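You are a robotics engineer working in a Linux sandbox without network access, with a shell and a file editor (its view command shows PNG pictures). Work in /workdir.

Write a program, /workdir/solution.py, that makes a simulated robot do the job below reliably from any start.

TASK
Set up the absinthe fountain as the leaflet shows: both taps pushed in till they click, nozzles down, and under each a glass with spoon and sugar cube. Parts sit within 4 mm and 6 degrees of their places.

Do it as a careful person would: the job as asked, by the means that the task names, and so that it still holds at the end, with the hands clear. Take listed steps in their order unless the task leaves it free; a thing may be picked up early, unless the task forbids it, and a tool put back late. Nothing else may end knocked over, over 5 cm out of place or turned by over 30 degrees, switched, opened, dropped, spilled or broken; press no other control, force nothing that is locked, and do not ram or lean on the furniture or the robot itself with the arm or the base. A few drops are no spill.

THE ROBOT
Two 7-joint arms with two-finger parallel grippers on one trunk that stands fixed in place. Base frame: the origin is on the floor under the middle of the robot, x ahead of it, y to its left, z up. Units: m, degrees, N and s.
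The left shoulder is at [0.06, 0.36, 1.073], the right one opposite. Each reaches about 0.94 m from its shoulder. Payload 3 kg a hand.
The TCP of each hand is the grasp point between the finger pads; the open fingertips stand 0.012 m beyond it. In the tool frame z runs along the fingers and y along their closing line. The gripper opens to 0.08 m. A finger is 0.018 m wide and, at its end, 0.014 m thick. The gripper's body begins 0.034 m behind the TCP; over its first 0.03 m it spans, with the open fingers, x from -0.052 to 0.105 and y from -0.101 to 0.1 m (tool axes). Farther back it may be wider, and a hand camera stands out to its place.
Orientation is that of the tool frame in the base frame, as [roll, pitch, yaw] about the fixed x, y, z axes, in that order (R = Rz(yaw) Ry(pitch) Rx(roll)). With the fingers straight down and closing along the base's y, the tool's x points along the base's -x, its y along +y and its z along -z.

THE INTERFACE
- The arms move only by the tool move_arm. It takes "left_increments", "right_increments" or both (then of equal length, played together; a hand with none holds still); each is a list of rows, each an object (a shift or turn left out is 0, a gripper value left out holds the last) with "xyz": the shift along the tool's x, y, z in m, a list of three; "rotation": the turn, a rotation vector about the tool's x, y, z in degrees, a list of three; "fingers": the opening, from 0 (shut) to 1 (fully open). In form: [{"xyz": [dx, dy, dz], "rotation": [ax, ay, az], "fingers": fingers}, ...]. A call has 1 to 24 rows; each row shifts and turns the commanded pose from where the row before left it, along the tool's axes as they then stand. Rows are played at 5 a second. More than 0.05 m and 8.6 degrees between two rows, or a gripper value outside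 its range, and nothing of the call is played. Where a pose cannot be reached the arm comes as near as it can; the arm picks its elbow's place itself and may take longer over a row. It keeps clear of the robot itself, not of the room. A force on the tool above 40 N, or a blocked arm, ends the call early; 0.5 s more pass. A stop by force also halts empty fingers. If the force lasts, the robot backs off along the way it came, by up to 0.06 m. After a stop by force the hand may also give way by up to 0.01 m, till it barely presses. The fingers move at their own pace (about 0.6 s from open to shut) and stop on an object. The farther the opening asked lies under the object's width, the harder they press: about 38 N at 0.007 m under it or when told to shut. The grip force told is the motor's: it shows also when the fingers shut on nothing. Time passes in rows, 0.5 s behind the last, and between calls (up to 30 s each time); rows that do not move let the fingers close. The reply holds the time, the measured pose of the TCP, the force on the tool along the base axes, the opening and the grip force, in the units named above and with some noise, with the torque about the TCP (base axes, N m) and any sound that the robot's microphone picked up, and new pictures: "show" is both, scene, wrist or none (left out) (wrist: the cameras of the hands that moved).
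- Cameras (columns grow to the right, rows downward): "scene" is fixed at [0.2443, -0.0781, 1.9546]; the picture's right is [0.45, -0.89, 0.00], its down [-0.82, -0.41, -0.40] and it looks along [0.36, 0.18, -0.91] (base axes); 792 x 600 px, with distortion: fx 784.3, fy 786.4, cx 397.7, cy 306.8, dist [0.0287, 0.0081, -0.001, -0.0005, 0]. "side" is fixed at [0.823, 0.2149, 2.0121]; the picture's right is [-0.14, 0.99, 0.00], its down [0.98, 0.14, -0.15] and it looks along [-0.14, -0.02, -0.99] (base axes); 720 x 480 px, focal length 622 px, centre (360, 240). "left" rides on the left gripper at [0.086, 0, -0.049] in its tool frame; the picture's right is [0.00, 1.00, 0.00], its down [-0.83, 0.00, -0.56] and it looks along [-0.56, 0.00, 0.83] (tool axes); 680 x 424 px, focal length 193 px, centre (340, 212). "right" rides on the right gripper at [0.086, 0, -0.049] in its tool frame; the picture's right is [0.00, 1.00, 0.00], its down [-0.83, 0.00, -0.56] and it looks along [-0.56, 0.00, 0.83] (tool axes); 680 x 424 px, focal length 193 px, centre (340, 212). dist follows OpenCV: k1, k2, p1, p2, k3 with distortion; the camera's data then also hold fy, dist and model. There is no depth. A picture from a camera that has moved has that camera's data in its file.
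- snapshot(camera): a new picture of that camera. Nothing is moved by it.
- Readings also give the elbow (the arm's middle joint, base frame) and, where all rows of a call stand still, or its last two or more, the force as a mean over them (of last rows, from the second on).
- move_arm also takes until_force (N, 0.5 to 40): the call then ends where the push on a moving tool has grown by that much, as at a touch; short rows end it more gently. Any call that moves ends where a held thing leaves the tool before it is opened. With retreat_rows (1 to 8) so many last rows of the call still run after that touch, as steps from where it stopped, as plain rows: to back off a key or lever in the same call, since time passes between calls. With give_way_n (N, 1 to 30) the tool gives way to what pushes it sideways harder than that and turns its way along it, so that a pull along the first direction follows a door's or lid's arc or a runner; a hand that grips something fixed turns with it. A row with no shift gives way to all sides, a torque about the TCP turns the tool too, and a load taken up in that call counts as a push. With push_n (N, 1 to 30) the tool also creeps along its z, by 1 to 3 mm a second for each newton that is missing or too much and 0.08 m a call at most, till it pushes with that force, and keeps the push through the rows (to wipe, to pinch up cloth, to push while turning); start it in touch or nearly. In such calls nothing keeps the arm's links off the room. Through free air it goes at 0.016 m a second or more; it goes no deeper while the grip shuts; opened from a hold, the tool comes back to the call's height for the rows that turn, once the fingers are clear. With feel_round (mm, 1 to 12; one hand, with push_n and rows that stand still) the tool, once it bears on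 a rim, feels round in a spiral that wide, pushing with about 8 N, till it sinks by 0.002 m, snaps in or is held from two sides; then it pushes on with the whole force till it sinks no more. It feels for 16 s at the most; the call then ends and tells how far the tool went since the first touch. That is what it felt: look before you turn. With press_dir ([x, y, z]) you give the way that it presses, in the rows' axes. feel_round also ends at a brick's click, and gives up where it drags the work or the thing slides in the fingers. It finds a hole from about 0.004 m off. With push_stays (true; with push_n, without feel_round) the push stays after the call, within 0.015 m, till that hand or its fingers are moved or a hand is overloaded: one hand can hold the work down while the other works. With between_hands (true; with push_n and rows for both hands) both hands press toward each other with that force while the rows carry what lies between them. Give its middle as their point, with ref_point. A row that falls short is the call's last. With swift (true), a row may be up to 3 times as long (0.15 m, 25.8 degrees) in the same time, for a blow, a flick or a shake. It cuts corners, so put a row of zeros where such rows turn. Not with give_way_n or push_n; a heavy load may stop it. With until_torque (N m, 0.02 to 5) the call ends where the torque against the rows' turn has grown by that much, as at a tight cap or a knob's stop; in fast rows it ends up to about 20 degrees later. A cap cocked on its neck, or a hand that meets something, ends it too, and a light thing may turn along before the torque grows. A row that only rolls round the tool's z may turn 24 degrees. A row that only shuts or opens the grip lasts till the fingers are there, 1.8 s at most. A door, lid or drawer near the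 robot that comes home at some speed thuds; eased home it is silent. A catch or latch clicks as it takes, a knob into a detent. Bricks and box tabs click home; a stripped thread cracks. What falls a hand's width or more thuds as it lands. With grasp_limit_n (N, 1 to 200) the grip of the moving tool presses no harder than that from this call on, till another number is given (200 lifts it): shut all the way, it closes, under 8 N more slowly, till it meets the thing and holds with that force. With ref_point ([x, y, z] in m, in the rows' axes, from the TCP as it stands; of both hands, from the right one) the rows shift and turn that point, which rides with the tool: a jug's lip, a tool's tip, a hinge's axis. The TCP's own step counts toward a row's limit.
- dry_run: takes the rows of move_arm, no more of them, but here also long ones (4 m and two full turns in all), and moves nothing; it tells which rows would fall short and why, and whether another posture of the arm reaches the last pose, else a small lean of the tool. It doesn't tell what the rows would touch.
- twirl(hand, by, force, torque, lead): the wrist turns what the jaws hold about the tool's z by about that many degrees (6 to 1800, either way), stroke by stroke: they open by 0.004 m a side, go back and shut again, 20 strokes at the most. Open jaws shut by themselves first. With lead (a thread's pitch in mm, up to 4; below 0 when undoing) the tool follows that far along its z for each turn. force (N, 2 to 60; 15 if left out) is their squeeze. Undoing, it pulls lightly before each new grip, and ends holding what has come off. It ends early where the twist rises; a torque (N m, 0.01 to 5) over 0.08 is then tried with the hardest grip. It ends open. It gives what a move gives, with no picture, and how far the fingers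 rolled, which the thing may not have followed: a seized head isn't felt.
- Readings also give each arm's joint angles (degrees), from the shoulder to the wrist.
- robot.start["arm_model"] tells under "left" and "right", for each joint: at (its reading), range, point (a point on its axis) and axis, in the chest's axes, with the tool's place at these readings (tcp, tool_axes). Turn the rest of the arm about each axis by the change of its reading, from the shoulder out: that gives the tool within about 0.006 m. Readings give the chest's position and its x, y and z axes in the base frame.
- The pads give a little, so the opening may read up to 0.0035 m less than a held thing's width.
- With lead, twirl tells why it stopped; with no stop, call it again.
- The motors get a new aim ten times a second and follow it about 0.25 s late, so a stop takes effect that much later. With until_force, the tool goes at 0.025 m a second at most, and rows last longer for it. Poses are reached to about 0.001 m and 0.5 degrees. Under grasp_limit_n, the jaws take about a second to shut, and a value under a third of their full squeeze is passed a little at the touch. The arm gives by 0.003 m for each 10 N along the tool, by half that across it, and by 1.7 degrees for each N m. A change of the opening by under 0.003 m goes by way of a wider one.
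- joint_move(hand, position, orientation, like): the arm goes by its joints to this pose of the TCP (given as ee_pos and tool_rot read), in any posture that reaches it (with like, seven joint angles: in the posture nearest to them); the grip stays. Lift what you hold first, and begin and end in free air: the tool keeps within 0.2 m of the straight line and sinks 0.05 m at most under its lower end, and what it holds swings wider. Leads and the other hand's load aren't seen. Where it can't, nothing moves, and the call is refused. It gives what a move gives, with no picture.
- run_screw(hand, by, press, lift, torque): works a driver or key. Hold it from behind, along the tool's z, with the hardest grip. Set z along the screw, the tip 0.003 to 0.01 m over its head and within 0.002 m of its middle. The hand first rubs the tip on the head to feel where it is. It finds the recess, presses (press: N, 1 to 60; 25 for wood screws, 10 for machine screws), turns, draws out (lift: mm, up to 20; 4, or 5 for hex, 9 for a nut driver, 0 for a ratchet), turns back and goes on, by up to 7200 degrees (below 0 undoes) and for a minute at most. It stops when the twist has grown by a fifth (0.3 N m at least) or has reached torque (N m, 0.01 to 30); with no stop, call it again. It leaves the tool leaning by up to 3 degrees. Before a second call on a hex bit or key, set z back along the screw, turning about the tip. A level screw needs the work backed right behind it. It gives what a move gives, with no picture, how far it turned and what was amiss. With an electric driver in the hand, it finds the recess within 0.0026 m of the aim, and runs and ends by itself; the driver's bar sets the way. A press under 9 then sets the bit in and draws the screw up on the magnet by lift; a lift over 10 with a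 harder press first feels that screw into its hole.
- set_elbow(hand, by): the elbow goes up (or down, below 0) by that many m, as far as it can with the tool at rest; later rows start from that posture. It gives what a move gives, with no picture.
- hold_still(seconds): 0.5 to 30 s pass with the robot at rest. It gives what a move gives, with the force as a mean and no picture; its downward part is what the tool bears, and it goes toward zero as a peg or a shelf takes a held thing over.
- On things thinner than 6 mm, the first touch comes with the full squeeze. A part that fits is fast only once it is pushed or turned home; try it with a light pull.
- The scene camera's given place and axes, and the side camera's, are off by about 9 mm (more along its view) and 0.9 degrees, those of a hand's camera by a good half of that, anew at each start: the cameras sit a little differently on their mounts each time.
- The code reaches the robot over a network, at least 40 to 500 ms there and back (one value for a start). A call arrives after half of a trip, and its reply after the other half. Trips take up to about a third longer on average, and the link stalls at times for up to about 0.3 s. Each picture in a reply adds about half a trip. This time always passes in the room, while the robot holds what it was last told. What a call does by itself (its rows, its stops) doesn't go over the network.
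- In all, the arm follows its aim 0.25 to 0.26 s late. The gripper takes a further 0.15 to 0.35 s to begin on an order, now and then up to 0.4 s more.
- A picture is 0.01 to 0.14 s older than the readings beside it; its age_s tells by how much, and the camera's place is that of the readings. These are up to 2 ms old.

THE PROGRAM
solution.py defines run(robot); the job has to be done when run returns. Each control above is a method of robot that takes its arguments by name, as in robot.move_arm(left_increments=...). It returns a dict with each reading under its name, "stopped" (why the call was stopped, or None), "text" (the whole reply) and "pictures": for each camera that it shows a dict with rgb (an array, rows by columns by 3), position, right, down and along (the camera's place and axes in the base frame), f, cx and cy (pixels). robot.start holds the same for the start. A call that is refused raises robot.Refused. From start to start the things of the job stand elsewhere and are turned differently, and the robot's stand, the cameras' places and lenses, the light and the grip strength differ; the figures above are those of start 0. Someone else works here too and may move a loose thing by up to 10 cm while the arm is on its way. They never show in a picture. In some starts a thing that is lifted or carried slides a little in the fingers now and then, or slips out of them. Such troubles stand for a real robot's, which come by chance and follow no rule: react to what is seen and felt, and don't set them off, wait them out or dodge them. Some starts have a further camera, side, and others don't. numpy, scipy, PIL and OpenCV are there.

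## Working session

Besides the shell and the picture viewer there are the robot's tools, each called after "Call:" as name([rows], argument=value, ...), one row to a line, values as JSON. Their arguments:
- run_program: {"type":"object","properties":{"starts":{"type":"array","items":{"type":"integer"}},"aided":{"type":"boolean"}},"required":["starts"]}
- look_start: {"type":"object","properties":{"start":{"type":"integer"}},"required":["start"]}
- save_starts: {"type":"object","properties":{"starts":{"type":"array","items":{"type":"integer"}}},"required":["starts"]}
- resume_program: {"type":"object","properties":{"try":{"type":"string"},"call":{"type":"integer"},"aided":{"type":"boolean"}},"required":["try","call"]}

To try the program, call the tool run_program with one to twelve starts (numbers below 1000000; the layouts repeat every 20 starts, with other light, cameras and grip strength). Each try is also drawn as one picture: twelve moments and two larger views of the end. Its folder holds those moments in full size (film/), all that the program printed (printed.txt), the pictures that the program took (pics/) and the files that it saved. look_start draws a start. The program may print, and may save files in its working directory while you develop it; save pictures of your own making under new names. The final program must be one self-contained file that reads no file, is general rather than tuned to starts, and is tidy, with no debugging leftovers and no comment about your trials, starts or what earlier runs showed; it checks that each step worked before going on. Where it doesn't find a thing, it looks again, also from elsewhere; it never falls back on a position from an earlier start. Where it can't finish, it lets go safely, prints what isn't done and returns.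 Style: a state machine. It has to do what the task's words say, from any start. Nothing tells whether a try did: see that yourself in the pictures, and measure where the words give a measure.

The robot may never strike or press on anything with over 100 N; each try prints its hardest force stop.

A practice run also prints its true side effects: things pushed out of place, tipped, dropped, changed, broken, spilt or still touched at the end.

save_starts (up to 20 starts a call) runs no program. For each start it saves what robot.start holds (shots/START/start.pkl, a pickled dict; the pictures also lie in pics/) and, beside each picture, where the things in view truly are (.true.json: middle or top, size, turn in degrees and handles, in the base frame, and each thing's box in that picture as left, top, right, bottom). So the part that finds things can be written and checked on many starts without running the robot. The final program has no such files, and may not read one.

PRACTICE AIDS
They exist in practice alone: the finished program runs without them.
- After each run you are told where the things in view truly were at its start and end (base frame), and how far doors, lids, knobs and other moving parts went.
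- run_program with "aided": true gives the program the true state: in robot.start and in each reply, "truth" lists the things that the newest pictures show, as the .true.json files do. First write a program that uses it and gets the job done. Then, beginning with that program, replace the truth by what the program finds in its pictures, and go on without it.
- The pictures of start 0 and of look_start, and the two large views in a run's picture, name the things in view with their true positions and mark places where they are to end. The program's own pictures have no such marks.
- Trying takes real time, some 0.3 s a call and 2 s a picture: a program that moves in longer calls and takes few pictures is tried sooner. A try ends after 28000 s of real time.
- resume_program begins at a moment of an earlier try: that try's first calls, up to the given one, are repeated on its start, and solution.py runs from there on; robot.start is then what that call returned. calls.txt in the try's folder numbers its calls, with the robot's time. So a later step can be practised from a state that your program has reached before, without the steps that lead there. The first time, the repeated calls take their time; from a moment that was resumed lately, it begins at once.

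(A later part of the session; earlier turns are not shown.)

```bash
cd /workdir; cat src/d_tfind.py src/e_arm.py
```

```text
# ---------------------------------------------------------------- finding the parts

def best_views(kind, frame, views, count):
    """The views that show a part from nearest."""
    points = carry(frame, kind.corners[::max(1, len(kind.corners) // 24)])

    def merit(view):
        pixels, inside = view.project(points)
        return (inside * sample(view.open_sight, pixels)).mean() / np.linalg.norm(points.mean(0) - view.eye)

    return sorted(views, key=merit, reverse=True)[:count]


def tint_match(kind, frame, views, others):
    """From 0 to 1: how well the colour at the marks of a part fits it."""
    points, seen = carry(frame, kind.marks), []
    for view in views:
        pixels, inside = view.project(points)
        seen += list(sample(view.tints[kind.tint], pixels)[inside & ~view.hidden(points, others)] / 255)
    return sum(seen) / (len(seen) + 1)


class Layers:
    """The edges and colours that some views show in level slices through the room, between two corners."""

    def __init__(self, views, low, high, cell, reach):
        border = int(reach / cell) + 2

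        def padded(layer):
            return np.pad(ndimage.gaussian_filter(np.float32(layer), 0.7), border)

        edges = cache(lambda height: TopView(views, height, low, high, cell).edges())
        self.along = cache(lambda height, angle: padded(-(edges(height) * np.exp(-2j * np.radians(angle))).real))
        self.tint = cache(lambda height, name: padded(TopView(views, height, low, high, cell).tint(name)))
        self.low, self.cell, self.border = low, cell, border

    def mean(self, layers, points):
        """For an origin in each cell: the mean of what the layers hold at points round it."""
        starts = np.rint(points[:, :2] / self.cell).astype(int) + self.border
        rows, columns = np.array(layers[0].shape) - 2 * self.border
        total = np.zeros((rows, columns), np.float32)
        for layer, (i, j) in zip(layers, starts):
            total += layer[i:i + rows, j:j + columns]
        return total / len(points)

    def likely_places(self, kind, rest):
        """Scores and poses at which the level edges and the colour speak for a part that rests in some way."""
        points, steps, _ = kind.outline(carry(inverse(rest), np.array([0, 0, 10.0])))
        standing = tilt_of(rest) == 0
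        keep = np.abs(unit(steps) @ rest[2, :3]) < (0.2 if standing else 0.6)
        keep &= np.abs(points[:, 2] - kind.level * MM) < (5 * MM if standing else np.inf)
        keep = np.flatnonzero(keep)[::max(1, keep.sum() // (120 if standing else 50))]
        points, steps, marks = carry(rest, points[keep]), steps[keep] @ rest[:3, :3].T, carry(rest, kind.marks)
        levels, mark_levels = (np.rint(array[:, 2] / 0.005) * 0.005 for array in (points, marks))
        if standing:
            levels[:] = rest[2, 3] + kind.level * MM
        extent = np.linalg.norm(points[:, :2], axis=1).max()
        yaws = np.arange(0, (kind.period / kind.guises or 1) if standing else 360, min(150 * self.cell / extent, 15))
        best, chosen = -np.inf, 0
        for yaw in yaws:
            turn = upright((0, 0, 0), yaw)
            angles = np.rint((np.degrees(np.arctan2(steps[:, 1], steps[:, 0])) + yaw) / 15) % 12 * 15
            score = (self.mean(list(map(self.along, levels, angles)), carry(turn, points))
                     + 0.25 * self.mean([self.tint(level, kind.tint) for level in mark_levels], carry(turn, marks)))
            best, chosen = np.maximum(best, score), np.where(score > best, yaw, chosen)
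        cells = np.argwhere(best == ndimage.maximum_filter(best, int(0.02 / self.cell)))
        cells = cells[np.argsort(-best[tuple(cells.T)])[:60]]
        return [(best[i, j], upright((*(self.low + self.cell * np.array([i, j])), 0), chosen[i, j]) @ rest) for i, j in cells]


@cache
def sketch(kind, eye):
    """A few points and steps along the outline of a round part, less its fittings, for an eye at a grid point."""
    points, steps, weights = kind.outline(kind.middle + 0.05 * np.array(eye))
    lengths = np.cumsum(np.where(weights > 1, 0, weights) * np.linalg.norm(steps, axis=1))
    chosen = np.searchsorted(lengths, np.linspace(0.01, 0.99, 60) * lengths[-1])
    return points[chosen], steps[chosen]


def lying_places(kind, rest, views, low, high, tile=0.06):
    """Scores and poses for a round part on its side, whose outline differs from view to view; one for each tile."""
    def scores(frame, view):
        points, steps = sketch(kind, tuple(np.rint(6 * unit(carry(inverse(frame), view.eye) - kind.middle))))
        pixels, inside = view.project(carry(frame, points) + shifts[:, None])
        u, v = unit(view.project(carry(frame, points + steps))[0] - view.project(carry(frame, points))[0]).T
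        return (np.einsum("ijk,kj->ij", sample(view.edge_field, pixels), [v * v - u * u, -2 * u * v]) * inside).mean(1)

    offsets = np.linspace(-tile / 2, tile / 2, 15)
    shifts = np.array([(x, y, 0) for x in offsets for y in offsets])
    rest, found = shifted(rest, carry(rest, kind.middle) * (-1, -1, 0)), []
    for x, y in itertools.product(*(np.arange(a + tile / 2, b, tile) for a, b in zip(low, high))):
        frames = [upright((x, y, 0), yaw) @ rest for yaw in np.arange(0, 360, min(0.7 / kind.reach, 12))]
        near = best_views(kind, frames[0], views, 3)
        table = np.array([sum(scores(frame, view) for view in near) for frame in frames])
        turn, shift = np.unravel_index(table.argmax(), table.shape)
        found.append((table.max(), shifted(frames[turn], shifts[shift])))
    return found


def overlaps(part, others):
    """Whether a part would lie inside one of the others."""
    points = part.kind.samples[::7, :3]
    points = carry(part.frame, points[points[:, 2] > -5 * MM])
    return any((other.distance(points) < -2.5 * MM).mean() > 0.04
               or (other.kind is part.kind and gap(other.frame, part.frame)[0] < 0.6 * part.kind.reach + 6 * MM)
               for other in others if other.kind is not DISH)


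def best_part(kind, views, others, table, low, high, fallen=False, tops=()):
    """The likeliest part of a kind, besides the others, that the views show between two corners; or None.

    One that may have fallen is also looked for on its side, and at the heights of some tops.
    """
    def refined(frame, count, shift):
        near, tilted = best_views(kind, frame, views, count), tilt_of(frame) > 0
        moves = (all_moves if tilted else level_moves)(kind, frame, shift, min((0.3 + 0.3 * tilted) / kind.reach, 12))
        frame, match = fit(kind, frame, near, others, moves)
        if tilted and kind.lowest(frame) < table + 4 * MM:
            frame = raised(frame, table - kind.lowest(frame))
            frame, match = fit(kind, frame, near, others, level_moves(kind, frame, 2, 2))
        return match + 0.1 * tint_match(kind, frame, near, others) - 0.03 * tilted, frame

    def likeliest(places, count):
        frames = (frame for _, frame in sorted(places, key=lambda place: -place[0]))
        return list(itertools.islice((frame for frame in frames if not overlaps(Part(kind, frame), others)), count))

    def guises(frame, count):
        return [frame @ upright((0, 0, 0), turn) for turn in np.arange(count) * kind.period / count]

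    layers, frames = Layers(views, low, high, 2 * MM, 2 * kind.reach), []
    for stand in kind.stands + tops * (kind is not TAP):
        frames += likeliest(layers.likely_places(kind, pose((0, 0, table + stand * MM))), 5)
    rests = [raised(kind.resting(*fall), table + stand * MM) for fall in kind.falls * fallen for stand in (0, *tops[:2])]
    if kind in (SPOON, TAP):
        frames += likeliest([place for rest in rests for place in layers.likely_places(kind, rest)], 14)
    else:
        lying = [frame for rest in rests for frame in likeliest(lying_places(kind, rest, views, low, high), 4)]
        frames += [guise for frame in lying for guise in guises(frame, 6 if kind.period else 1)]
    score, frame = max([(0, None)] + [refined(frame, 5, 4) for frame in frames], key=lambda item: item[0])
    if score < kind.convincing:
        return None
    return Part(kind, max((refined(guise, 6, 2) for guise in guises(frame, kind.guises)), key=lambda item: item[0])[1])


# ---------------------------------------------------------------- the arms and what they must keep clear of

def balls(radius, xs, ys, zs):
    return [(x * MM, y * MM, z * MM, radius * MM) for x in xs for y in ys for z in zs]


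HAND_BALLS = np.array(
    balls(9, (-12, 12), np.linspace(-90, 90, 11), (-42,)) + balls(23, (0,), np.linspace(-81, 81, 9), (-57,))
    + balls(29, (0,), np.linspace(-76, 76, 7), (-82,)) + balls(16, (-40,), (-10, 10), (-59, -78))
    + balls(22, (97,), (0,), (-66,)) + balls(12, (68,), (0,), (-78,)) + balls(12, (45,), (0,), (-88,))
    + balls(50, (0,), (0,), (-135, -175)) + balls(32, (0,), (-65, 65), (-122,)) + balls(58, (0,), (0,), (-220,)))


def hand_balls(opening):
    """Balls (x, y, z, radius) that fill a hand, in its tool frame."""
    half = opening / MM / 2
    fingers = (balls(7, (-3, 3), (-half - 7, half + 7), (4, -4)) + balls(11, (0,), (-half - 15, half + 15), (-16, -27)))
    return np.vstack([HAND_BALLS, fingers])


@cache
def skin(kind):
    """Small balls over the surface of a part."""
    points = kind.samples[:, :3]
    _, chosen = np.unique(np.rint(points / 0.014), axis=0, return_index=True)
    return np.c_[points[chosen], np.full(len(chosen), 4 * MM)]


def posed(frames, local_balls):
    """The balls at each of an array of poses."""
    centres = local_balls[..., :3] @ np.swapaxes(frames[..., :3, :3], -1, -2) + frames[..., None, :3, 3]
    return np.concatenate([centres, np.broadcast_to(local_balls[..., 3:], centres.shape[:-1] + (1,))], -1)


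@dataclass
class Room:
    """The table's height and edges, the wall along its left edge, and the leaflet, whose foot counts as its back."""
    table: float
    front: float
    back: float
    right: float
    wall: float
    leaflet: np.ndarray

    def corners(self):
        return np.array([self.front - 0.02, self.right]), np.array([self.back + 0.1, self.wall])


class Obstacles:
    FAR = 0.03

    def __init__(self, room, parts, other_balls=()):
        self.room, self.parts, self.other_balls = room, list(parts), other_balls

    def without(self, *parts):
        return Obstacles(self.room, [part for part in self.parts if part not in parts], self.other_balls)

    def without_table(self):
        return Obstacles(replace(self.room, table=0), self.parts, self.other_balls)

    def including(self, *parts):
        return Obstacles(self.room, self.parts + list(parts), self.other_balls)

    def clearance(self, all_balls):
        """The least free space round each set of balls, up to FAR."""
        points, radii = all_balls[..., :3].reshape(-1, 3), all_balls[..., 3].ravel()
        room = self.room
        free = np.minimum(np.hypot(np.maximum(room.front - points[:, 0], 0), np.maximum(points[:, 2] - room.table, 0)),
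                          room.wall - 0.012 - points[:, 1])
        free = np.minimum(free, prism_distance(carry(inverse(room.leaflet), points), 0.16, 0.222, 0, -0.1, 0.008))
        squares = np.einsum("ij,ij->i", points, points)

        def distances(centre):
            return np.sqrt(np.abs(squares - points @ (2 * centre) + centre @ centre))

        for part in self.parts:
            near = np.flatnonzero(distances(carry(part.frame, part.kind.middle)) - radii < part.kind.reach + self.FAR)
            if len(near):
                free[near] = np.minimum(free[near], part.distance(points[near]))
        if len(self.other_balls):
            centres, sizes = self.other_balls[:, :3], self.other_balls[:, 3] + 0.01
            near = np.flatnonzero(((points > centres.min(0) - 0.18) & (points < centres.max(0) + 0.18)).all(1))
            free[near] = np.minimum(free[near], (cdist(points[near], centres) - sizes).min(1))
        return np.minimum((free - radii).reshape(all_balls.shape[:-1]).min(-1), self.FAR)


class Arm:
    """Kinematics of one arm, for many postures at once. Joint angles are in degrees."""

    ELBOW, STRAIGHTEST = 3, 36.0
    SEEDS = np.array([(-0.6 * swivel, 30, swivel, 100, 0, 50, roll)
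                      for swivel in (-50, 0, 50) for roll in (-160, -45, 70)], float)

    def __init__(self, model, chest):
        self.at = np.array(model["at"])
        self.low, self.high = np.array(model["range"], float).T
        self.low[self.ELBOW] = self.STRAIGHTEST
        self.points = carry(chest, np.array(model["point"]))
        self.axes = unit(np.array(model["axis"])) @ chest[:3, :3].T
        self.crosses = np.cross(np.eye(3), self.axes[:, None])
        self.tool = chest @ pose(model["tcp"])
        self.tool[:3, :3] = chest[:3, :3] @ Rotation.from_matrix(np.transpose(model["tool_axes"])).as_matrix()
        self.shoulder, elbow, wrist = self.points[[0, 3, 5]]
        self.span = np.linalg.norm(elbow - self.shoulder) + np.linalg.norm(wrist - elbow)
        self.wrist = carry(inverse(self.tool), wrist)

    def forward(self, joints):
        """Tool poses, and the points and axes of the joints."""
        turn, shift = np.tile(np.eye(3), (len(joints), 1, 1)), np.zeros((len(joints), 3))
        points, axes = [], []
        for point, axis, cross, angle in zip(self.points, self.axes, self.crosses, np.radians(joints - self.at).T):
            points.append(turn @ point + shift)
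            axes.append(turn @ axis)
            angle = angle[:, None, None]
            turn = turn @ (np.eye(3) + np.sin(angle) * cross + (1 - np.cos(angle)) * (cross @ cross))
            shift = points[-1] - turn @ point
        tools = np.tile(np.eye(4), (len(joints), 1, 1))
        tools[:, :3, :3], tools[:, :3, 3] = turn, shift
        return tools @ self.tool, np.stack(points, 1), np.stack(axes, 1)

    def spare_reach(self, tools):
        """How much farther the arm could stretch at these tool poses."""
        offset = tools[..., :3, 3] + self.wrist[2] * tools[..., :3, 2] - self.shoulder
        along = np.einsum("...i,...i", offset, tools[..., :3, 2])
        across = np.sqrt(np.einsum("...i,...i", offset, offset) - along ** 2)
        return self.span - np.hypot(along, across - np.hypot(*self.wrist[:2]))

    def step(self, joints, goals, damping):
        """One least-motion step toward the goals, and how far off they were."""
        tools, points, axes = self.forward(joints)
        turn = Rotation.from_matrix(goals[:, :3, :3] @ tools[:, :3, :3].transpose(0, 2, 1)).as_rotvec()
        error = np.c_[goals[:, :3, 3] - tools[:, :3, 3], 0.2 * turn]
        columns = np.concatenate([np.cross(axes, tools[:, None, :3, 3] - points), 0.2 * axes], 2)
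        normal = columns.transpose(0, 2, 1) @ columns + damping * np.eye(6)
        change = np.degrees(columns @ np.linalg.solve(normal, error[..., None]))[..., 0]
        change *= 25 / np.maximum(np.abs(change).max(1, keepdims=True), 25)
        return np.clip(joints + change, self.low, self.high), np.linalg.norm(error, axis=1)

    def postures(self, goals):
        """Several postures for each goal, and which of them reach it."""
        joints, goals = np.tile(self.SEEDS, (len(goals), 1)), np.repeat(goals, len(self.SEEDS), 0)
        for damping in [3e-3] * 10 + [3e-4] * 6 + [1e-5] * 5:
            joints, error = self.step(joints, goals, damping)
        reached = (error < 0.5 * MM) & (self.leeway(joints) > 2)
        return joints.reshape(-1, len(self.SEEDS), 7), reached.reshape(-1, len(self.SEEDS))

    def follow(self, joints, path):
        """The postures that the arm takes along a path of tool poses, and whether it gets through."""
        history, through = [], np.ones(len(joints), bool)
        for goal in path:
            before = joints
            for _ in range(3):
                joints, error = self.step(joints, np.broadcast_to(goal, (len(joints), 4, 4)), 1e-5)
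            through &= (error < MM) & (np.abs(joints - before).max(1) < 16) & (self.leeway(joints) > 1)
            history.append(joints)
        return np.stack(history, 1), through

    def leeway(self, joints):
        return np.minimum(joints - self.low, self.high - joints).min(-1)

    def link_balls(self, joints):
        """Balls that fill the arm from the elbow to the wrist."""
        _, points, axes = self.forward(joints.reshape(-1, 7))
        elbow, wrist = points[:, 3], points[:, 5]
        found = [(wrist, 0.062)] + [(elbow + share * (wrist - elbow), 0.075) for share in (0.25, 0.5)]
        for side in (-1, 1):
            found += [(elbow + side * 0.05 * axes[:, 3], 0.075), (wrist + side * 0.07 * axes[:, 5], 0.055),
                      (wrist + 0.25 * (elbow - wrist) + side * 0.07 * axes[:, 5], 0.055)]
        result = np.stack([np.c_[centres, np.full(len(centres), radius)] for centres, radius in found], 1)
        return result.reshape(joints.shape[:-1] + result.shape[1:])

    def all_balls(self, joints, local_balls):
        return np.concatenate([self.link_balls(joints), posed(self.forward(joints)[0], local_balls)], 1)

    def joint_path(self, start, goal, local_balls, obstacles):
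        """Postures that lead from one to another in straight, free joint moves; None if none is found."""
        def clearance(joints):
            return obstacles.clearance(self.all_balls(joints, local_balls))

        ends = np.array([start, goal])
        at_ends = clearance(ends)

        def free(first, second):
            line = np.linspace(first, second, int(np.abs(second - first).max() / 1.5) + 2)
            from_ends = np.abs(line[:, None] - ends).max(2)
            wanted = np.minimum((at_ends - 2 * MM + 0.8 * MM * from_ends).min(1), 0.022)
            return (clearance(line) >= wanted).all()

        if free(start, goal):
            return [goal]
        random = np.random.default_rng(0)
        trees = [[[start]], [[goal]]]
        for attempt in range(400):
            grown, other = trees[attempt % 2], trees[1 - attempt % 2]
            branch = grown[random.integers(len(grown))]
            draw_back = random.random() * np.array([0, -35, 0, 10, 0, 0, 0])
            node = np.clip(branch[-1] + draw_back + random.normal(0, 12, 7), self.low + 4, self.high - 4)
            if not free(branch[-1], node):
                continue
            grown.append(branch + [node])
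            nearest = min(other, key=lambda chain: np.abs(chain[-1] - node).sum())
            if free(node, nearest[-1]):
                chain = (grown[-1] + nearest[::-1])[::1 - 2 * (attempt % 2)]
                path, index = [], 0
                while index < len(chain) - 1:
                    index = next((k for k in range(len(chain) - 1, index + 1, -1) if free(chain[index], chain[k])),
                                 index + 1)
                    path.append(chain[index])
                return path
        return None


def dense(waypoints, stride=0.025, turn=7.0):
    """Poses along straight lines through the waypoints."""
    path = [waypoints[0]]
    for first, second in zip(waypoints, waypoints[1:]):
        distance, angle = gap(first, second)
        count = int(np.ceil(max(distance / stride, angle / turn) - 1e-6))
        if count:
            path.extend(between(first, second, count))
```

```bash
cd /workdir; cat src/f_plan.py
```

```text
# ---------------------------------------------------------------- planning a move of one part

@dataclass(eq=False)
class Grasp:
    """A way to hold a part.

    frame:   the tool's pose in the frame of the held part
    width:   of the part between the fingers
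    cost:    how little it is liked
    gape:    how much wider the fingers open to take it
    play:    how much wider they open to let go
    change:  how the part turns as the fingers close on it, or swings between them as it is lifted
    probe:   how much deeper they feel for the table before they close
    """
    frame: np.ndarray
    width: float
    cost: float
    gape: float = 18 * MM
    play: float = 10 * MM
    change: np.ndarray = field(default_factory=pose)
    probe: float = 0.0

    @property
    def opening(self):
        return min(self.width + self.gape, 0.08)

    @property
    def release(self):
        return self.width + self.play

    @property
    def swings(self):
        return tilt_of(self.change) > 1

    def start(self, part):
        """The pose that the held part has with the tool where it grips."""
        return part.frame @ self.change

    def tool(self, part):
        return self.start(part) @ self.frame

    def lifted(self, part):
        """The part's pose once it has gone straight up."""
        start = self.start(part)
        return raised(start, part.kind.lowest(part.frame) - part.kind.lowest(start) + first_lift(part.kind))


def grasps_at(x, tips, width, azimuths, leans, liked_lean=0, cost=0.0, **details):
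    """Grasps from above whose finger tips reach down to a height; sizes in mm."""
    found = []
    for azimuth, lean, flipped in itertools.product(azimuths, leans, (False, True)):
        z = tips + 12 * np.cos(np.radians(lean)) + 9 * np.sin(np.radians(lean))
        found.append(Grasp(tool_pose(np.array([x, 0, z]) * MM, azimuth, lean, flipped), width * MM,
                           cost + abs(lean - liked_lean) / 40 + 0.1 * flipped, **details))
    return found


def grasps_across(place, width, depth, azimuths, leans, axis=np.eye(4), droop=0, cost=1.0):
    """Grasps from the side, at a place along an axis, whose finger tips reach past it by some depth; sizes in mm.

    A part that is held far from its middle swings down about the closing line by the droop.
    """
    found = []
    for azimuth, lean, flipped in itertools.product(azimuths, leans, (False, True)):
        gripping, carrying = (axis @ tool_pose((0, 0, place * MM), azimuth, angle, flipped) @ pose((0, 0, (depth - 12) * MM))
                              for angle in (lean, lean - droop))
        found.append(Grasp(carrying, width * MM, cost + abs(lean - droop) / 60 * bool(droop), gape=12 * MM,
                           change=gripping @ inverse(carrying)))
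    return found


AROUND, SIDES, LEANS = range(0, 360, 15), range(0, 360, 90), (0, 12, 24, 36, 48)
GRASPS = {
    "base": grasps_at(0, 22, 14, (0, 180), (0, 7, 14, 24)) + grasps_at(0, 22, 23, (90, 270), (0, 7, 14, 24), cost=0.1),
    "stem": grasps_at(0, 126.5, 13, (0, 180), LEANS) + grasps_at(0, 126.5, 22, (90, 270), LEANS, cost=0.1)
    + grasps_at(0, 113, 40, AROUND, LEANS, cost=1.2),
    "globe": grasps_at(0, 119, 58, AROUND, LEANS),
    "basket": grasps_at(0, 66, 57, AROUND, LEANS),
    "lid": grasps_at(0, 22, 17, AROUND, LEANS),
    "glass": grasps_at(0, 85, 60, AROUND, LEANS + (60,)),
    "spoon": [grasp for x in (-72, -84) for grasp in grasps_at(x, -8, 10, (0,), (0, 10, 20, 30, 40), cost=-x / 50)],
    "cube": [grasp for tips, cost in ((2.5, 0), (7, 0.5)) for twist in (0, -22, 22)
             for grasp in grasps_at(0, tips, 16, SIDES, LEANS + (60,), cost=cost + abs(twist) / 15,
                                    change=upright((0, 0, 0), twist))]
    + grasps_at(0, 10.5, 16, SIDES, (0,), cost=1.5),
    "tap": grasps_at(16, -8.5, 16, (0,), (10, 14, 18, 24, 30, 36, 44), liked_lean=24, play=16 * MM),
}
SLANTS, WIDE_SLANTS = (40, 52, 64, 76, 88), (45, 60, 75, 90, 105, 120, 135)
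RESCUES = {
    "stem": grasps_across(55, 18, 8, AROUND, WIDE_SLANTS, cost=2),
    "basket": grasps_across(71, 57, 8, AROUND, SLANTS) + grasps_across(36, 48, 8, AROUND, WIDE_SLANTS),
    "lid": grasps_across(9, 60, 8, AROUND, SLANTS),
    "glass": grasps_across(37, 37, 8, AROUND, WIDE_SLANTS, cost=2),
    "tap": grasps_across(22, 5, 6, (90, 270), (16, 28) + SLANTS + (105, 120, 135))
    + grasps_across(-23, 6.4, 4, range(0, 360, 30), (100, 115, 130, 145))
    + grasps_across(22, 16, 5, range(0, 360, 30), WIDE_SLANTS, axis=pose(turn=(0, 90, 0))),
    "spoon": [grasp for x, width, cost in ((-42, 9, 2), (-52, 9, 2), (-70, 9, 2), (-80, 9, 3))
              for grasp in grasps_at(x, 0.5, width, (0, 180), (0, 7, 14, 24, 36), cost=cost, gape=8 * MM, probe=3 * MM)],
}
RIMS = {"stem": (123, 40), "globe": (132, 58), "glass": (95, 60)}      # height and width by which a heavy part is picked up
HANGING_TILT = 22                                                      # at which the pads then stop its swing


@cache
def hanging_grasps(name, tilt):
    return grasps_across(*RIMS[name], 8, AROUND, range(16, 125, 12), droop=tilt - HANGING_TILT)


def grasps_for(part):
    """The usual grasps, or also those for a part that has toppled or a spoon that may lie flat on the table."""
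    name = part.kind.name
    if part.toppled and name in RIMS:
        return hanging_grasps(name, 5 * round(tilt_of(part.frame) / 5)) + RESCUES.get(name, [])
    return GRASPS[name] + (RESCUES.get(name, []) if part.toppled or part.kind is SPOON else [])


@dataclass
class Goal:
    """Where a part is to go, and the shift from there at which it hovers clear before going in.

    It may end turned by any multiple of the period; without one, of its own.
    """
    frame: np.ndarray
    hover: np.ndarray
    step: "Step" = None
    period: int = 0


@dataclass
class Plan:
    hand: str
    part: Part
    grasp: Grasp
    goal: Goal
    turn: float
    route: list
    posture: np.ndarray
    cost: float

    def __post_init__(self):
        self.origin, self.lifted = self.grasp.start(self.part), self.grasp.lifted(self.part)

    @property
    def target(self):
        return self.goal.frame @ upright((0, 0, 0), self.turn)

    @property
    def makeshift(self):
        return self.grasp not in GRASPS[self.part.kind.name]


LOOK_HEIGHT = 0.06      # of the tool over its grasp, for the look before gripping


def first_lift(kind):
    """How far a part goes straight up before it may go sideways, and how high over the table it is carried."""
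    return {BASE: 0.008, TAP: 0.03}.get(kind, 0.024)


def way_in(tools):
    """Tool poses by which an open hand comes down on a part."""
    return [raised(tools, height) for height in (LOOK_HEIGHT, 0.02, 0)]


def way_out(tools):
    """Tool poses by which an open hand leaves a part that it has set down."""
    return [tools, tools @ pose((0, 0, -0.02)), raised(tools @ pose((0, 0, -0.045)), 0.01)]


def tightness(clearance):
    """A cost that grows as the free space runs out."""
    return np.where(clearance < MM, np.inf, 1.5 * (1 - np.clip(clearance / 0.015, 0, 1)) ** 2)


def station_costs(arm, ways, openings, obstacles):
    """The cost of gripping or letting go by each of some ways; a way is a few tool poses."""
    ways = np.stack(ways, 1)
    _, first, back = np.unique(ways.round(5).reshape(len(ways), -1) + 0.0, axis=0, return_index=True, return_inverse=True)
    ways, openings = ways[first], np.asarray(openings)[first]
    spare = arm.spare_reach(ways).min(1)
    costs = np.where(spare > 4 * MM, (1 - np.minimum(spare / 0.04, 1)) ** 2, np.inf)
    for opening in np.unique(openings[np.isfinite(costs)]):
        chosen = np.isfinite(costs) & (openings == opening)
        costs[chosen] += tightness(obstacles.clearance(posed(ways[chosen], hand_balls(opening))).min(1))
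    chosen = np.isfinite(costs)
    if chosen.any():
        joints, reached = arm.postures(ways[chosen, 0])
        leeway = np.where(reached, arm.leeway(joints), 0).max(1)
        costs[chosen] += np.where(leeway > 0, (1 - np.minimum(leeway / 25, 1)) ** 2, np.inf)
    return costs[back.ravel()]


def pick_costs(arm, part, obstacles):
    """The cost of each grasp of a part where it stands."""
    grasps = grasps_for(part)
    return station_costs(arm, way_in(np.array([grasp.tool(part) for grasp in grasps])),
                         [grasp.opening for grasp in grasps], obstacles.without(part).including(part))


class Router:
    """Finds ways for hand and part from where it stands to where it hovers.

    They keep low and off the table's edge, so that little harm is done if the part is lost.
    """

    def __init__(self, part, grasp, end, obstacles):
        self.kind, self.obstacles, self.off_table = part.kind, obstacles, obstacles.without_table()
        self.hand = posed(grasp.frame, hand_balls(grasp.width))
        self.ends = np.array([grasp.lifted(part), end])
        self.free_at_ends = np.maximum(self.free(self.ends) - MM, 0)
        self.backward = -unit((end @ grasp.frame)[:3, 2] * (1, 1, 0)) * 0.08

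    def free(self, frames):
        return np.minimum(self.obstacles.clearance(posed(frames, self.hand)),
                          self.off_table.clearance(posed(frames, skin(self.kind))))

    def from_ends(self, frames):
        return np.linalg.norm(frames[:, :3, 3] - self.ends[:, None, :3, 3], axis=2)

    def drops(self, frames):
        return posed(frames, skin(self.kind))[..., 2].min(1) - self.obstacles.room.table

    def skimming(self, waypoints):
        """The lowest free poses over the ground track of some waypoints."""
        track = dense([raised(frame, -frame[2, 3]) for frame in waypoints], 0.02, 12)
        track[:, 2, 3] = first_lift(self.kind) - self.drops(track)
        track[[0, -1], 2, 3] = waypoints[0][2, 3], waypoints[-1][2, 3]
        ahead = np.arange(len(track)) - np.arange(len(track))[:, None]
        cleared = np.zeros(len(track))
        for _ in range(16):
            track[:, 2, 3] = (track[:, 2, 3] - np.maximum(0.06 * ahead, -0.012 * ahead)).max(1)
            new = np.flatnonzero(track[:, 2, 3] > cleared + 1e-6)
            if not len(new):
                break
            wanted = np.minimum((self.free_at_ends[:, None] + 0.25 * self.from_ends(track[new])).min(0), 0.016)
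            lacking = wanted - self.free(track[new])
            cleared[new] = track[new, 2, 3]
            track[new, 2, 3] += (lacking > 0) * (lacking + 0.01)
        bends = np.abs(np.diff(track[:, :3, 3], 2, axis=0)).max(1, initial=0) > 0.1 * MM
        return [track[0], *track[1:-1][bends], track[-1]]

    def route(self, passing, entry):
        """The cost of a way that passes over some poses and comes in from another, and that way."""
        route = self.skimming([self.ends[0], *passing, entry]) + [entry]
        path = dense([self.ends[0], *route, self.ends[1]], 0.02, 12)
        free, from_ends = self.free(path), self.from_ends(path)
        free += max(3 * MM - free[0], 0) * (from_ends[0] < 0.03)
        at_edge = np.clip((self.obstacles.room.front + 0.08 - (path @ np.r_[self.kind.middle, 1])[:, 0]) / 0.04, 0, 3)
        risk = 1 + np.minimum(self.drops(path), 0.15) * (8 + 12 * at_edge)
        cost = (tightness(free + 0.3 * np.maximum(0.04 - from_ends.min(0), 0) - 4 * MM).max()
                + np.linalg.norm(np.diff(path[:, :3, 3], axis=0), axis=1) @ risk[1:])
        return cost if free.min() > MM else np.inf, route

    def routes(self):
        """Free ways, each with its cost, the best first."""
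        start, end = self.ends
        entries = [shifted(end, shift) for shift in (0, self.backward, (-0.09, 0, 0), self.backward + (-0.07, 0, 0))]
        found = [self.route([], entry) for entry in entries if self.free(dense([entry, end], 0.02)).min() > MM]
        found.sort(key=lambda item: item[0])
        for entry in [route[-1] for cost, route in found[:1 if found and np.isfinite(found[0][0]) else None]]:
            thirds = between(start, entry, 3)[:2]
            aside = 0.07 * unit(np.cross(entry[:3, 3] - start[:3, 3], (0, 0, 1)))
            in_front = thirds.copy()
            in_front[:, 0, 3] = np.minimum(thirds[:, 0, 3], min(start[0, 3], end[0, 3] - 0.19))
            found += [self.route(passing, entry) for passing in (shifted(thirds, aside), shifted(thirds, -aside), in_front)]
        return sorted((item for item in found if np.isfinite(item[0])), key=lambda item: item[0])


def tool_path(start, target, hover, grasp, route):
    """All the poses of the tool in one move of a part."""
    carried = dense([start, *route, shifted(target, hover), target]) @ grasp.frame
    return np.concatenate([dense([raised(carried[0], LOOK_HEIGHT), carried[0]]), carried, dense(way_out(carried[-1]))])


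def plan_move(arms, part, goal, obstacles_for, avoid=()):
    """The best way found for one hand to take a part to its goal, or None."""
    grasps, turns = grasps_for(part), range(0, 360, goal.period or part.kind.period or 15)
    frames = np.array([grasp.frame for grasp in grasps])
    targets = np.array([goal.frame @ upright((0, 0, 0), turn) for turn in turns])
    turning = np.array([gap(part.frame, target)[1] for target in targets])
    choices = []
    for hand, arm in arms.items():
        obstacles = obstacles_for(hand).without(part)
        pick = pick_costs(arm, part, obstacles)
        usable = np.flatnonzero(np.isfinite(pick))
        if not len(usable):
            continue
        tools = (targets[None] @ frames[usable, None]).reshape(-1, 4, 4)
        place = station_costs(arm, way_out(tools) + [shifted(tools, goal.hover)],
                              np.repeat([grasps[k].release for k in usable], len(turns)), obstacles)
        for (k, t), cost in zip(itertools.product(usable, range(len(turns))), place):
            cost += pick[k] + grasps[k].cost + turning[t] / 150 + 2 * avoid.count((hand, grasps[k]))
            if np.isfinite(cost):
                choices.append((cost, hand, k, t))
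    plans, tried = [], []
    for cost, hand, k, t in sorted(choices):
        if len(plans) >= 4 or len(tried) >= (40 if goal.step else 16):
            break
        if tried.count((hand, k)) >= 4:
            continue
        tried.append((hand, k))
        arm, grasp, obstacles = arms[hand], grasps[k], obstacles_for(hand).without(part)
        joints, reached = arm.postures(raised(grasp.tool(part), LOOK_HEIGHT)[None])
        seeds, start = joints[reached], grasp.start(part)
        if not len(seeds):
            continue
        for route_cost, route in Router(part, grasp, shifted(targets[t], goal.hover), obstacles).routes()[:4]:
            history, through = arm.follow(seeds, tool_path(start, targets[t], goal.hover, grasp, route))
            strain = (tightness(obstacles.clearance(arm.link_balls(history)).min(1) - 0.01)
                      + (1 - np.minimum(arm.leeway(history).min(1) / 20, 1)) ** 2
                      + np.abs(np.diff(history, axis=1)).max((1, 2)) / 15 + np.abs(seeds[:, 2]) / 200)
            strain[~through] = np.inf
            if np.isfinite(strain.min()):
                plans.append(Plan(hand, part, grasp, goal, turns[t], route, seeds[strain.argmin()],
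                                  cost + route_cost + strain.min()))
                break
    return min(plans, key=lambda plan: plan.cost, default=None)
```

```bash
cd /workdir; cat src/f_steps.py src/g_hand.py
```

```text
# ---------------------------------------------------------------- the steps of the leaflet

@dataclass(eq=False)
class Step:
    """One part of the set-up.

    offset:  its pose in the frame of the step that bears it
    hover:   the shift, in its own frame, at which it is clear of that
    loose:   it only lies there, so nothing guides it to its place
    part:    the part that has been seen in this place
    tries:   how often it has been put there amiss
    """
    name: str
    kind: Kind
    host: "Step"
    offset: np.ndarray
    hover: tuple
    loose: bool = False
    part: Part = None
    tries: int = 0

    def ideal(self, base):
        return self.host.ideal(base) @ self.offset if self.host else base

    def goal(self, base):
        frame = self.ideal(base)
        if self.host and self.host.part:
            on_host = self.host.part.frame @ self.offset
            frame = between(frame, on_host, 2)[0] if self.loose else on_host
        return Goal(frame, frame[:3, :3] @ self.hover * MM, self)


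def leaflet_steps():
    """The steps in their order. The round end of the base is on the right, the spoons point away."""
    def above(height, x=0.0, yaw=0.0):
        return upright((x * MM, 0, height * MM), yaw)

    base = Step("base", BASE, None, np.eye(4), (0, 0, 8))
    stem = Step("stem", STEM, base, above(16), (0, 0, 34))
    globe = Step("globe", GLOBE, stem, above(125), (0, 0, 30))
    basket = Step("basket", BASKET, globe, above(70), (0, 0, 75))
    lid = Step("lid", LID, basket, above(70), (0, 0, 20))
    glasses, spoons, cubes, taps = [], [], [], []
    for side, x, yaw in (("left", -RING, 0), ("right", RING, 180)):
        glasses.append(Step(f"{side} glass", GLASS, base, above(16, x, 90), (0, 0, 14)))
        spoons.append(Step(f"{side} spoon", SPOON, glasses[-1], above(99), (0, 0, 14), loose=True))
        cubes.append(Step(f"{side} cube", CUBE, spoons[-1], above(2), (0, 0, 12), loose=True))
        taps.append(Step(f"{side} tap", TAP, globe, above(SOCKET_HEIGHT, x, yaw), (-20, 0, 0)))
    return [base, stem, globe, basket, lid, *glasses, *spoons, *cubes, *taps]


class Planner:
    """Chooses the next move: straight to the leaflet's place if it can, else by way of a free spot."""

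    def __init__(self, arms, parked, room, parts, steps):
        self.arms, self.parked, self.room, self.parts, self.steps = arms, parked, room, parts, steps
        self.base = next(part for part in parts if part.kind is BASE)
        self.failed, self.laid_out = [], []
        self.homes = [Part(part.kind, part.frame) for part in parts
                      if part.kind in (SPOON, TAP) and part.position[2] > room.table + 0.01]

    def obstacles(self, hand, parts=None):
        other, = (balls for name, balls in self.parked.items() if name != hand)
        return Obstacles(self.room, self.parts if parts is None else parts, other)

    def loose(self, kind):
        return [part for part in self.parts if part.kind is kind and not part.placed]

    def scene_before(self, kind, base):
        """The parts as they will stand when the turn of a kind has come."""
        earlier = list(itertools.takewhile(lambda step: step.kind is not kind, self.steps))
        return ([Part(step.kind, step.ideal(base)) for step in earlier]
                + [part for part in self.parts if all(part.kind is not step.kind for step in earlier)])

    def direct(self, part, goal, parts=None):
        return plan_move(self.arms, part, goal, lambda hand: self.obstacles(hand, parts), self.failed)

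    def awkwardness(self, part, parts):
        """The cost of the easiest grasp of a part among others."""
        return min(pick_costs(arm, part, self.obstacles(hand, parts)).min() for hand, arm in self.arms.items())

    def roomy_spots(self, part, toward, parts, for_both, rest=np.eye(4)):
        """Goals on the table, turned like a pose and near it, at which one or both hands have room; the best first."""
        room = self.room
        frames = np.array([upright((x, y, room.table), yaw_of(toward))
                           for x in np.arange(room.front + 0.04, room.back - 0.04, 0.03)
                           for y in np.arange(room.right + 0.05, room.wall - 0.1, 0.03)])
        obstacles = Obstacles(room, parts).without(part).without_table()
        grip = GRASPS[part.kind.name][0].frame[2, 3]
        room_for_hand = np.array([[0, 0, grip, 0.025], [-0.02, 0, grip + 0.09, 0.07]])
        crowding = (Obstacles.FAR - obstacles.clearance(posed(frames, room_for_hand)[:, :, None])).sum(1)
        stretch = np.sort([np.linalg.norm(frames[:, :2, 3] - arm.shoulder[:2], axis=1) for arm in self.arms.values()], axis=0)
        cost = (np.maximum(stretch[int(for_both)] - 0.72, 0) / 0.05 + crowding / 0.03 + 0.5 * (frames[:, 0, 3] < room.front + 0.06)
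                + np.linalg.norm(frames[:, :2, 3] - toward[:2, 3], axis=1) * (1 if for_both else 4))
        rest = shifted(rest, carry(rest, part.kind.middle) * (-1, -1, 0))
        bodies = posed(frames @ rest, skin(part.kind))
        usable = ((obstacles.clearance(bodies) > 0.015) & (bodies[..., 0].min(1) > room.front + 0.04 * part.toppled)
                  & (np.linalg.norm(frames[:, :2, 3] - part.position[:2], axis=1) > 0.06))
        chosen = []
        for k in np.argsort(cost):
            if usable[k] and all(gap(frames[k], frames[other])[0] > 0.035 for other in chosen):
                chosen.append(k)
                yield Goal(frames[k] @ rest, np.array([0, 0, 0.014]), period=15 * part.toppled)

    def holder_spots(self, part, goal):
        """Goals for a spoon or a tap: the free places on its holder, and for a spoon the other glass."""
        vacant = [home.frame for home in self.homes if home.kind is part.kind
                  and not any(other.kind is part.kind and gap(other.frame, home.frame)[0] < 0.02 for other in self.parts)]
        if part.kind is TAP:
            return [Goal(frame @ upright((0, 0, 0), turn), np.array([0, 0, 0.026]))
                    for turn in (0, 30, -30, 60, -60, 90, -90) for frame in vacant]
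        glasses = [step.goal(self.base.frame).frame for step in self.due() if step is not goal.step and step.kind is SPOON]
        return [Goal(frame, np.array([0, 0, 0.014])) for frame in vacant + glasses]

    def lay_out(self, part):
        """A move that lays a toppled part down in the open in a new way: on its side if it can, top toward the robot."""
        sides = [TAP.resting(82, turn) for turn in (90, -90)] if part.kind is TAP else []
        as_it_lies = part.kind.resting(tilt_of(part.frame), np.degrees(np.arctan2(part.frame[2, 1], -part.frame[2, 0])))
        for rest, yaw in itertools.product(sides + [as_it_lies], (180, 110, 250, 0)):
            if any(other is part and gap(frame, upright((0, 0, 0), yaw) @ rest)[1] < 30 for other, frame in self.laid_out):
                continue
            spots = self.roomy_spots(part, upright(part.position, yaw), self.parts, True, raised(rest, 4 * MM))
            for spot in itertools.islice(spots, 2):
                plan = self.direct(part, replace(spot, period=360))
                if plan:
                    self.laid_out.append((part, spot.frame))
                    return plan
        return None

    def staged(self, part, goal, later):
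        """The first of the moves that take a part to a goal; the rest must work in the later scene."""
        if not np.isfinite(self.awkwardness(part, self.parts)):
            return None
        if part.kind in (SPOON, TAP):
            spots = self.holder_spots(part, goal)
        else:
            spots = itertools.islice(self.roomy_spots(part, goal.frame, self.parts + later, True), 5 if part.toppled else 12)
        found, rest = [], [other for other in later if other is not part]
        for spot in spots:
            first = self.direct(part, spot)
            second = first and self.direct(Part(part.kind, first.target), goal, rest)
            if second:
                found.append((first.cost + second.cost, first))
            if len(found) == 2:
                break
        if found:
            return min(found, key=lambda item: item[0])[1]
        if part.toppled:
            return self.lay_out(part) if part.kind is not LID else None
        if part.kind in (SPOON, TAP) or self.awkwardness(part, later) < 0.8:
            return None
        spots = itertools.islice(self.roomy_spots(part, part.frame, self.parts + later, False), 12)
        return next(filter(None, (self.direct(part, spot) for spot in spots
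                                  if self.awkwardness(Part(part.kind, spot.frame), rest) < 0.8)), None)

    def set_aside(self, part):
        """A move to a spot from which a part can go to its place when its turn has come."""
        step = next(step for step in self.steps if step.kind is part.kind and not step.part)
        later = self.parts if step in self.due() else self.scene_before(part.kind, self.base.frame)
        return self.staged(part, step.goal(self.base.frame), later)

    def make_room(self, part):
        """A move that takes a neighbour out of the way of the hand."""
        neighbours = [other for kind in (GLASS, STEM, GLOBE, BASKET, LID, CUBE) for other in self.loose(kind)
                      if other is not part and gap(part.frame, other.frame)[0] < 0.16]
        neighbours.sort(key=lambda other: (self.awkwardness(part, [item for item in self.parts if item is not other]),
                                           gap(part.frame, other.frame)[0]))
        return next(filter(None, map(self.set_aside, neighbours)), None)

    @cached_property
    def working_poses(self):
        """For the spoons, cubes and taps: the tool poses, in the base's frame, that are clear of the fountain."""
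        found, site = [], upright((self.room.front + 0.1, 0, self.room.table), -90)
        for step in self.steps[7:]:
            kind, frame = step.kind, step.ideal(site)
            tools = np.array([frame @ upright((0, 0, 0), turn) @ grasp.frame
                              for turn in range(0, 360, kind.period) for grasp in GRASPS[kind.name]])
            built = Obstacles(self.room, [part for part in self.scene_before(kind, site) if part not in self.parts])
            ways = np.stack(way_out(tools) + [shifted(tools, frame[:3, :3] @ step.hover * MM)], 1)
            free = built.clearance(posed(ways, hand_balls(GRASPS[kind.name][0].release))).min(1)
            found.append(inverse(site) @ ways[free > min(free.max() - MM, 4 * MM)][:, [0, -1]])
        return found

    def spare_reach(self, sites):
        """The reach that the arms would have to spare where it is tightest, for each pose of the base."""
        return np.min([np.max([arm.spare_reach(sites[:, None, None] @ tools).min(2).max(1) for arm in self.arms.values()], axis=0)
                       for tools in self.working_poses], axis=0)

    def base_stands_well(self):
        return abs(wrap(yaw_of(self.base.frame) + 90)) < 30 and self.spare_reach(self.base.frame[None])[0] > 15 * MM

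    def resite_base(self):
        """A move that turns the base the leaflet's way and brings it within reach."""
        shifts = np.arange(-0.105, 0.106, 0.015)
        sites = np.array([upright(self.base.position + (x, y, 0), yaw)
                          for x in shifts for y in shifts for yaw in range(-114, -77, 6)])
        reach = self.spare_reach(sites)
        sites, reach = sites[reach > 18 * MM], reach[reach > 18 * MM]
        free = Obstacles(self.room, self.parts).without(self.base).without_table().clearance(posed(sites, skin(BASE)))
        cost = (np.maximum(0.04 - reach, 0) / 0.015 + (Obstacles.FAR - free) / 0.01
                + np.linalg.norm(sites[:, :3, 3] - self.base.position, axis=1) / 0.04 + np.abs(sites[:, 0, 0]) * 2)
        plans = (self.direct(self.base, Goal(sites[k], np.array([0, 0, 8 * MM]), self.steps[0]))
                 for k in np.argsort(cost)[:60:3] if free[k] > 5 * MM)
        return next(filter(None, plans), None)

    def clear_ahead(self):
        """A move that takes a part away from where the fountain would shut it in."""
        for step in self.steps[5::2]:
            later = self.scene_before(step.kind, self.base.frame)
            for part in self.loose(step.kind):
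                if self.awkwardness(part, later) > 2:
                    plan = self.set_aside(part) or self.make_room(part)
                    if plan:
                        return plan
        return None

    def due(self):
        """The open steps of the kind whose turn it is."""
        waiting = [step for step in self.steps if not step.part]
        return [step for step in waiting if step.kind is waiting[0].kind]

    def next_move(self):
        due = self.due()
        if due[0].kind is BASE:
            return self.resite_base()
        fallen = [part for part in self.parts if part.toppled or part.kind is SPOON and part.position[2] < self.room.table + 0.01]
        plan = next(filter(None, map(self.set_aside, fallen)), None) or due[0].kind is STEM and self.clear_ahead()
        if plan:
            return plan
        goals, parts = [step.goal(self.base.frame) for step in due], self.loose(due[0].kind)
        plans = {(part, goal.step): self.direct(part, goal) for part in parts for goal in goals}

        def cost(pair):
            return plans[pair].cost if plans[pair] else 10

        for pairs in sorted((list(zip(order, due)) for order in itertools.permutations(parts)),
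                            key=lambda pairs: sum(map(cost, pairs))):
            for part, step in sorted(pairs, key=cost, reverse=due[0].kind is SPOON):
                plan = plans[part, step]
                if not plan or plan.makeshift:
                    plan = self.staged(part, step.goal(self.base.frame), self.parts) or plan
                if plan:
                    return plan
        return next(filter(None, map(self.make_room, parts)), None)


# ---------------------------------------------------------------- driving a hand

class Setback(Exception):
    """A step did not go as planned."""


class Hand:
    """One arm of the robot with its gripper and camera. Moves start from the measured pose."""

    def __init__(self, robot, name, readings):
        self.robot, self.name, self.readings = robot, name, readings
        chest = pose(readings["chest position"])
        chest[:3, :3] = np.transpose(readings["chest axes"])
        self.arm = Arm(readings["arm_model"][name], chest)
        self.correction = np.eye(4)
        self.load, self.held = None, np.eye(4)      # the part in the fingers, and its pose in the tool frame
        self.sounds = []

    def reading(self, name):
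        return np.array(self.readings[f"{self.name}_{name}"], float)

    @property
    def tool(self):
        frame = pose(self.reading("ee_pos"))
        frame[:3, :3] = Rotation.from_euler("xyz", self.reading("tool_rot"), degrees=True).as_matrix()
        return frame

    @property
    def joints(self):
        return self.reading("joint angles")

    @property
    def width(self):
        return float(self.reading("grip_width"))

    def balls(self):
        return self.arm.all_balls(self.joints[None], hand_balls(self.width))[0]

    def bearing(self, frame):
        """The tool's pose at which the held part has a pose."""
        return frame @ inverse(self.held)

    def call(self, control, **arguments):
        reply = getattr(self.robot, control)(**arguments)
        self.readings.update(reply)
        self.sounds += [line for line in reply["text"].splitlines() if line.startswith("heard")]
        return reply

    def play(self, rows, **options):
        """Play rows in as few calls as may be; gives the reason if they were stopped."""
        for index in range(0, len(rows), 24):
            reply = self.call("move_arm", **{f"{self.name}_increments": rows[index:index + 24]}, **options)
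            if reply["stopped"]:
                return reply["stopped"]
        return None

    def rows(self, waypoints, stride):
        path = dense([self.tool, *waypoints], stride, min(7.5, 400 * stride))
        return [{"xyz": step[:3, 3].tolist(),
                 "rotation": Rotation.from_matrix(step[:3, :3]).as_rotvec(degrees=True).tolist()}
                for step in inverse(path[:-1]) @ path[1:]]

    def move(self, *waypoints, stride=0.025):
        """Move along straight lines through free air."""
        stopped = self.play(self.rows(waypoints, stride))
        distance, angle = gap(self.tool, waypoints[-1])
        if stopped or distance > 8 * MM or angle > 4:
            raise Setback(f"the {self.name} hand did not get through ({stopped or 'it fell short'})")

    def settle(self, goal, tolerance=0.35 * MM):
        """Take up what the arm has missed of a pose."""
        for _ in range(4):
            distance, angle = gap(self.tool, goal)
            if distance < tolerance and angle < 0.3:
                return
            self.move(goal, stride=0.012)

    def feel(self, goal, force, stride):
        """Move toward a pose until the push has grown by the force; tells whether it did."""
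        return bool(self.play(self.rows([goal], stride), until_force=force))

    def set_fingers(self, width, **options):
        self.play([{"fingers": float(np.clip(width / 0.08, 0, 1))}], **options)

    def take_posture(self, joints):
        """Go to a posture along a straight line of the joints, or else take the tool along the same curve."""
        for step in np.linspace(self.joints, joints, int(np.abs(joints - self.joints).max() / 45) + 2)[1:]:
            tool = self.arm.forward(step[None])[0][0]
            turn = Rotation.from_matrix(tool[:3, :3]).as_euler("xyz", degrees=True)
            try:
                reply = self.call("joint_move", hand=self.name, position=tool[:3, 3].tolist(),
                                  orientation=turn.tolist(), like=step.tolist())
            except self.robot.Refused:
                self.move(*self.arm.forward(np.linspace(self.joints, step, 6)[1:])[0])
                continue
            if reply["stopped"]:
                raise Setback(f"the {self.name} arm was stopped ({reply['stopped']})")

    def look(self):
        reply = self.call("move_arm", **{f"{self.name}_increments": [{}]}, show="wrist")
        load = self.load and Part(self.load.kind, self.tool @ self.held)
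        return View(self.name, reply["pictures"][self.name], self.tool, self.width, self.correction, load)


def vantages(hand, view, part, obstacles):
    """Free poses near a hand's own from which it would see most of a part, each unlike those before it."""
    directions = unit(np.array([step for step in itertools.product((-1, 0, 1), (-1, 0, 1), (0, 1)) if any(step)]))
    start, shifts = hand.tool, 0.04 * directions
    ways = shifted(np.tile(start, (len(shifts), 4, 1, 1)), shifts[:, None] * np.linspace(0.25, 1, 4)[:, None])
    body = hand_balls(hand.width)
    if hand.load:
        body = np.vstack([body, posed(hand.held, skin(hand.load.kind))])
    wanted = min(obstacles.clearance(posed(start, body)[None])[0] - 0.5 * MM, 8 * MM)
    _, through = hand.arm.follow(np.tile(hand.joints, (len(ways), 1)), ways.transpose(1, 0, 2, 3))
    free = through & (obstacles.clearance(posed(ways, body)).min(1) > wanted) & (hand.arm.spare_reach(ways[:, -1]) > 4 * MM)
    others = [other for other in obstacles.parts if other is not part]
    merits = {k: Edges(part.kind, part.frame, [view.moved_to(ways[k, -1])], others, 1).weights.sum() for k in np.flatnonzero(free)}
    chosen = []
    for k in sorted(merits, key=merits.get, reverse=True):
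        if all(directions[k] @ directions[other] < 0.4 for other in chosen):
            chosen.append(k)
    return ways[chosen, -1]


def viewpoints(planner, point, count):
    """Hands and postures from which a point on the table is seen from several sides, high over loose things."""
    tools = np.array([tool_pose(point, azimuth, lean) @ pose((-0.05, 0, -height / np.cos(np.radians(lean))))
                      for azimuth in range(-120, 121, 30) for lean in (0, 20, 40) for height in (0.17, 0.22)])
    eyes = (tools @ CAMERA_MOUNT)[:, :3, 3]
    marks = point + np.array([(x, y, 0.02) for x in (-0.07, 0, 0.07) for y in (-0.07, 0, 0.07)])
    tall = [part for part in planner.parts if part.placed]
    blind = np.array([np.any([part.kind.covers(carry(inverse(part.frame), marks), carry(inverse(part.frame), eye), 5 * MM)
                              for part in tall] + [np.zeros(len(marks))], axis=0).mean() for eye in eyes])
    options = []
    for name, arm in planner.arms.items():
        obstacles = planner.obstacles(name)
        joints, reached = arm.postures(tools)
        for k, seed in zip(*np.nonzero(reached & (arm.leeway(joints) > 8))):
            if obstacles.clearance(arm.all_balls(joints[k, seed][None], hand_balls(0.08)))[0] > 0.025:
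                cost = (3 * blind[k] + 5 * np.linalg.norm(eyes[k] - point) + np.abs(joints[k, seed, [2, 4, 6]]).sum() / 400
                        + 2 * np.linalg.norm(eyes[k, :2] - arm.shoulder[:2]))
                options.append((cost, name, k, joints[k, seed]))
    chosen = []
    while options and len(chosen) < count:
        chosen.append(min(options, key=lambda option: option[0]))
        options = [option for option in options if np.linalg.norm(eyes[option[2]] - eyes[chosen[-1][2]]) > 0.09]
    return sorted(((name, posture) for _, name, _, posture in chosen), key=lambda item: item[0])
```

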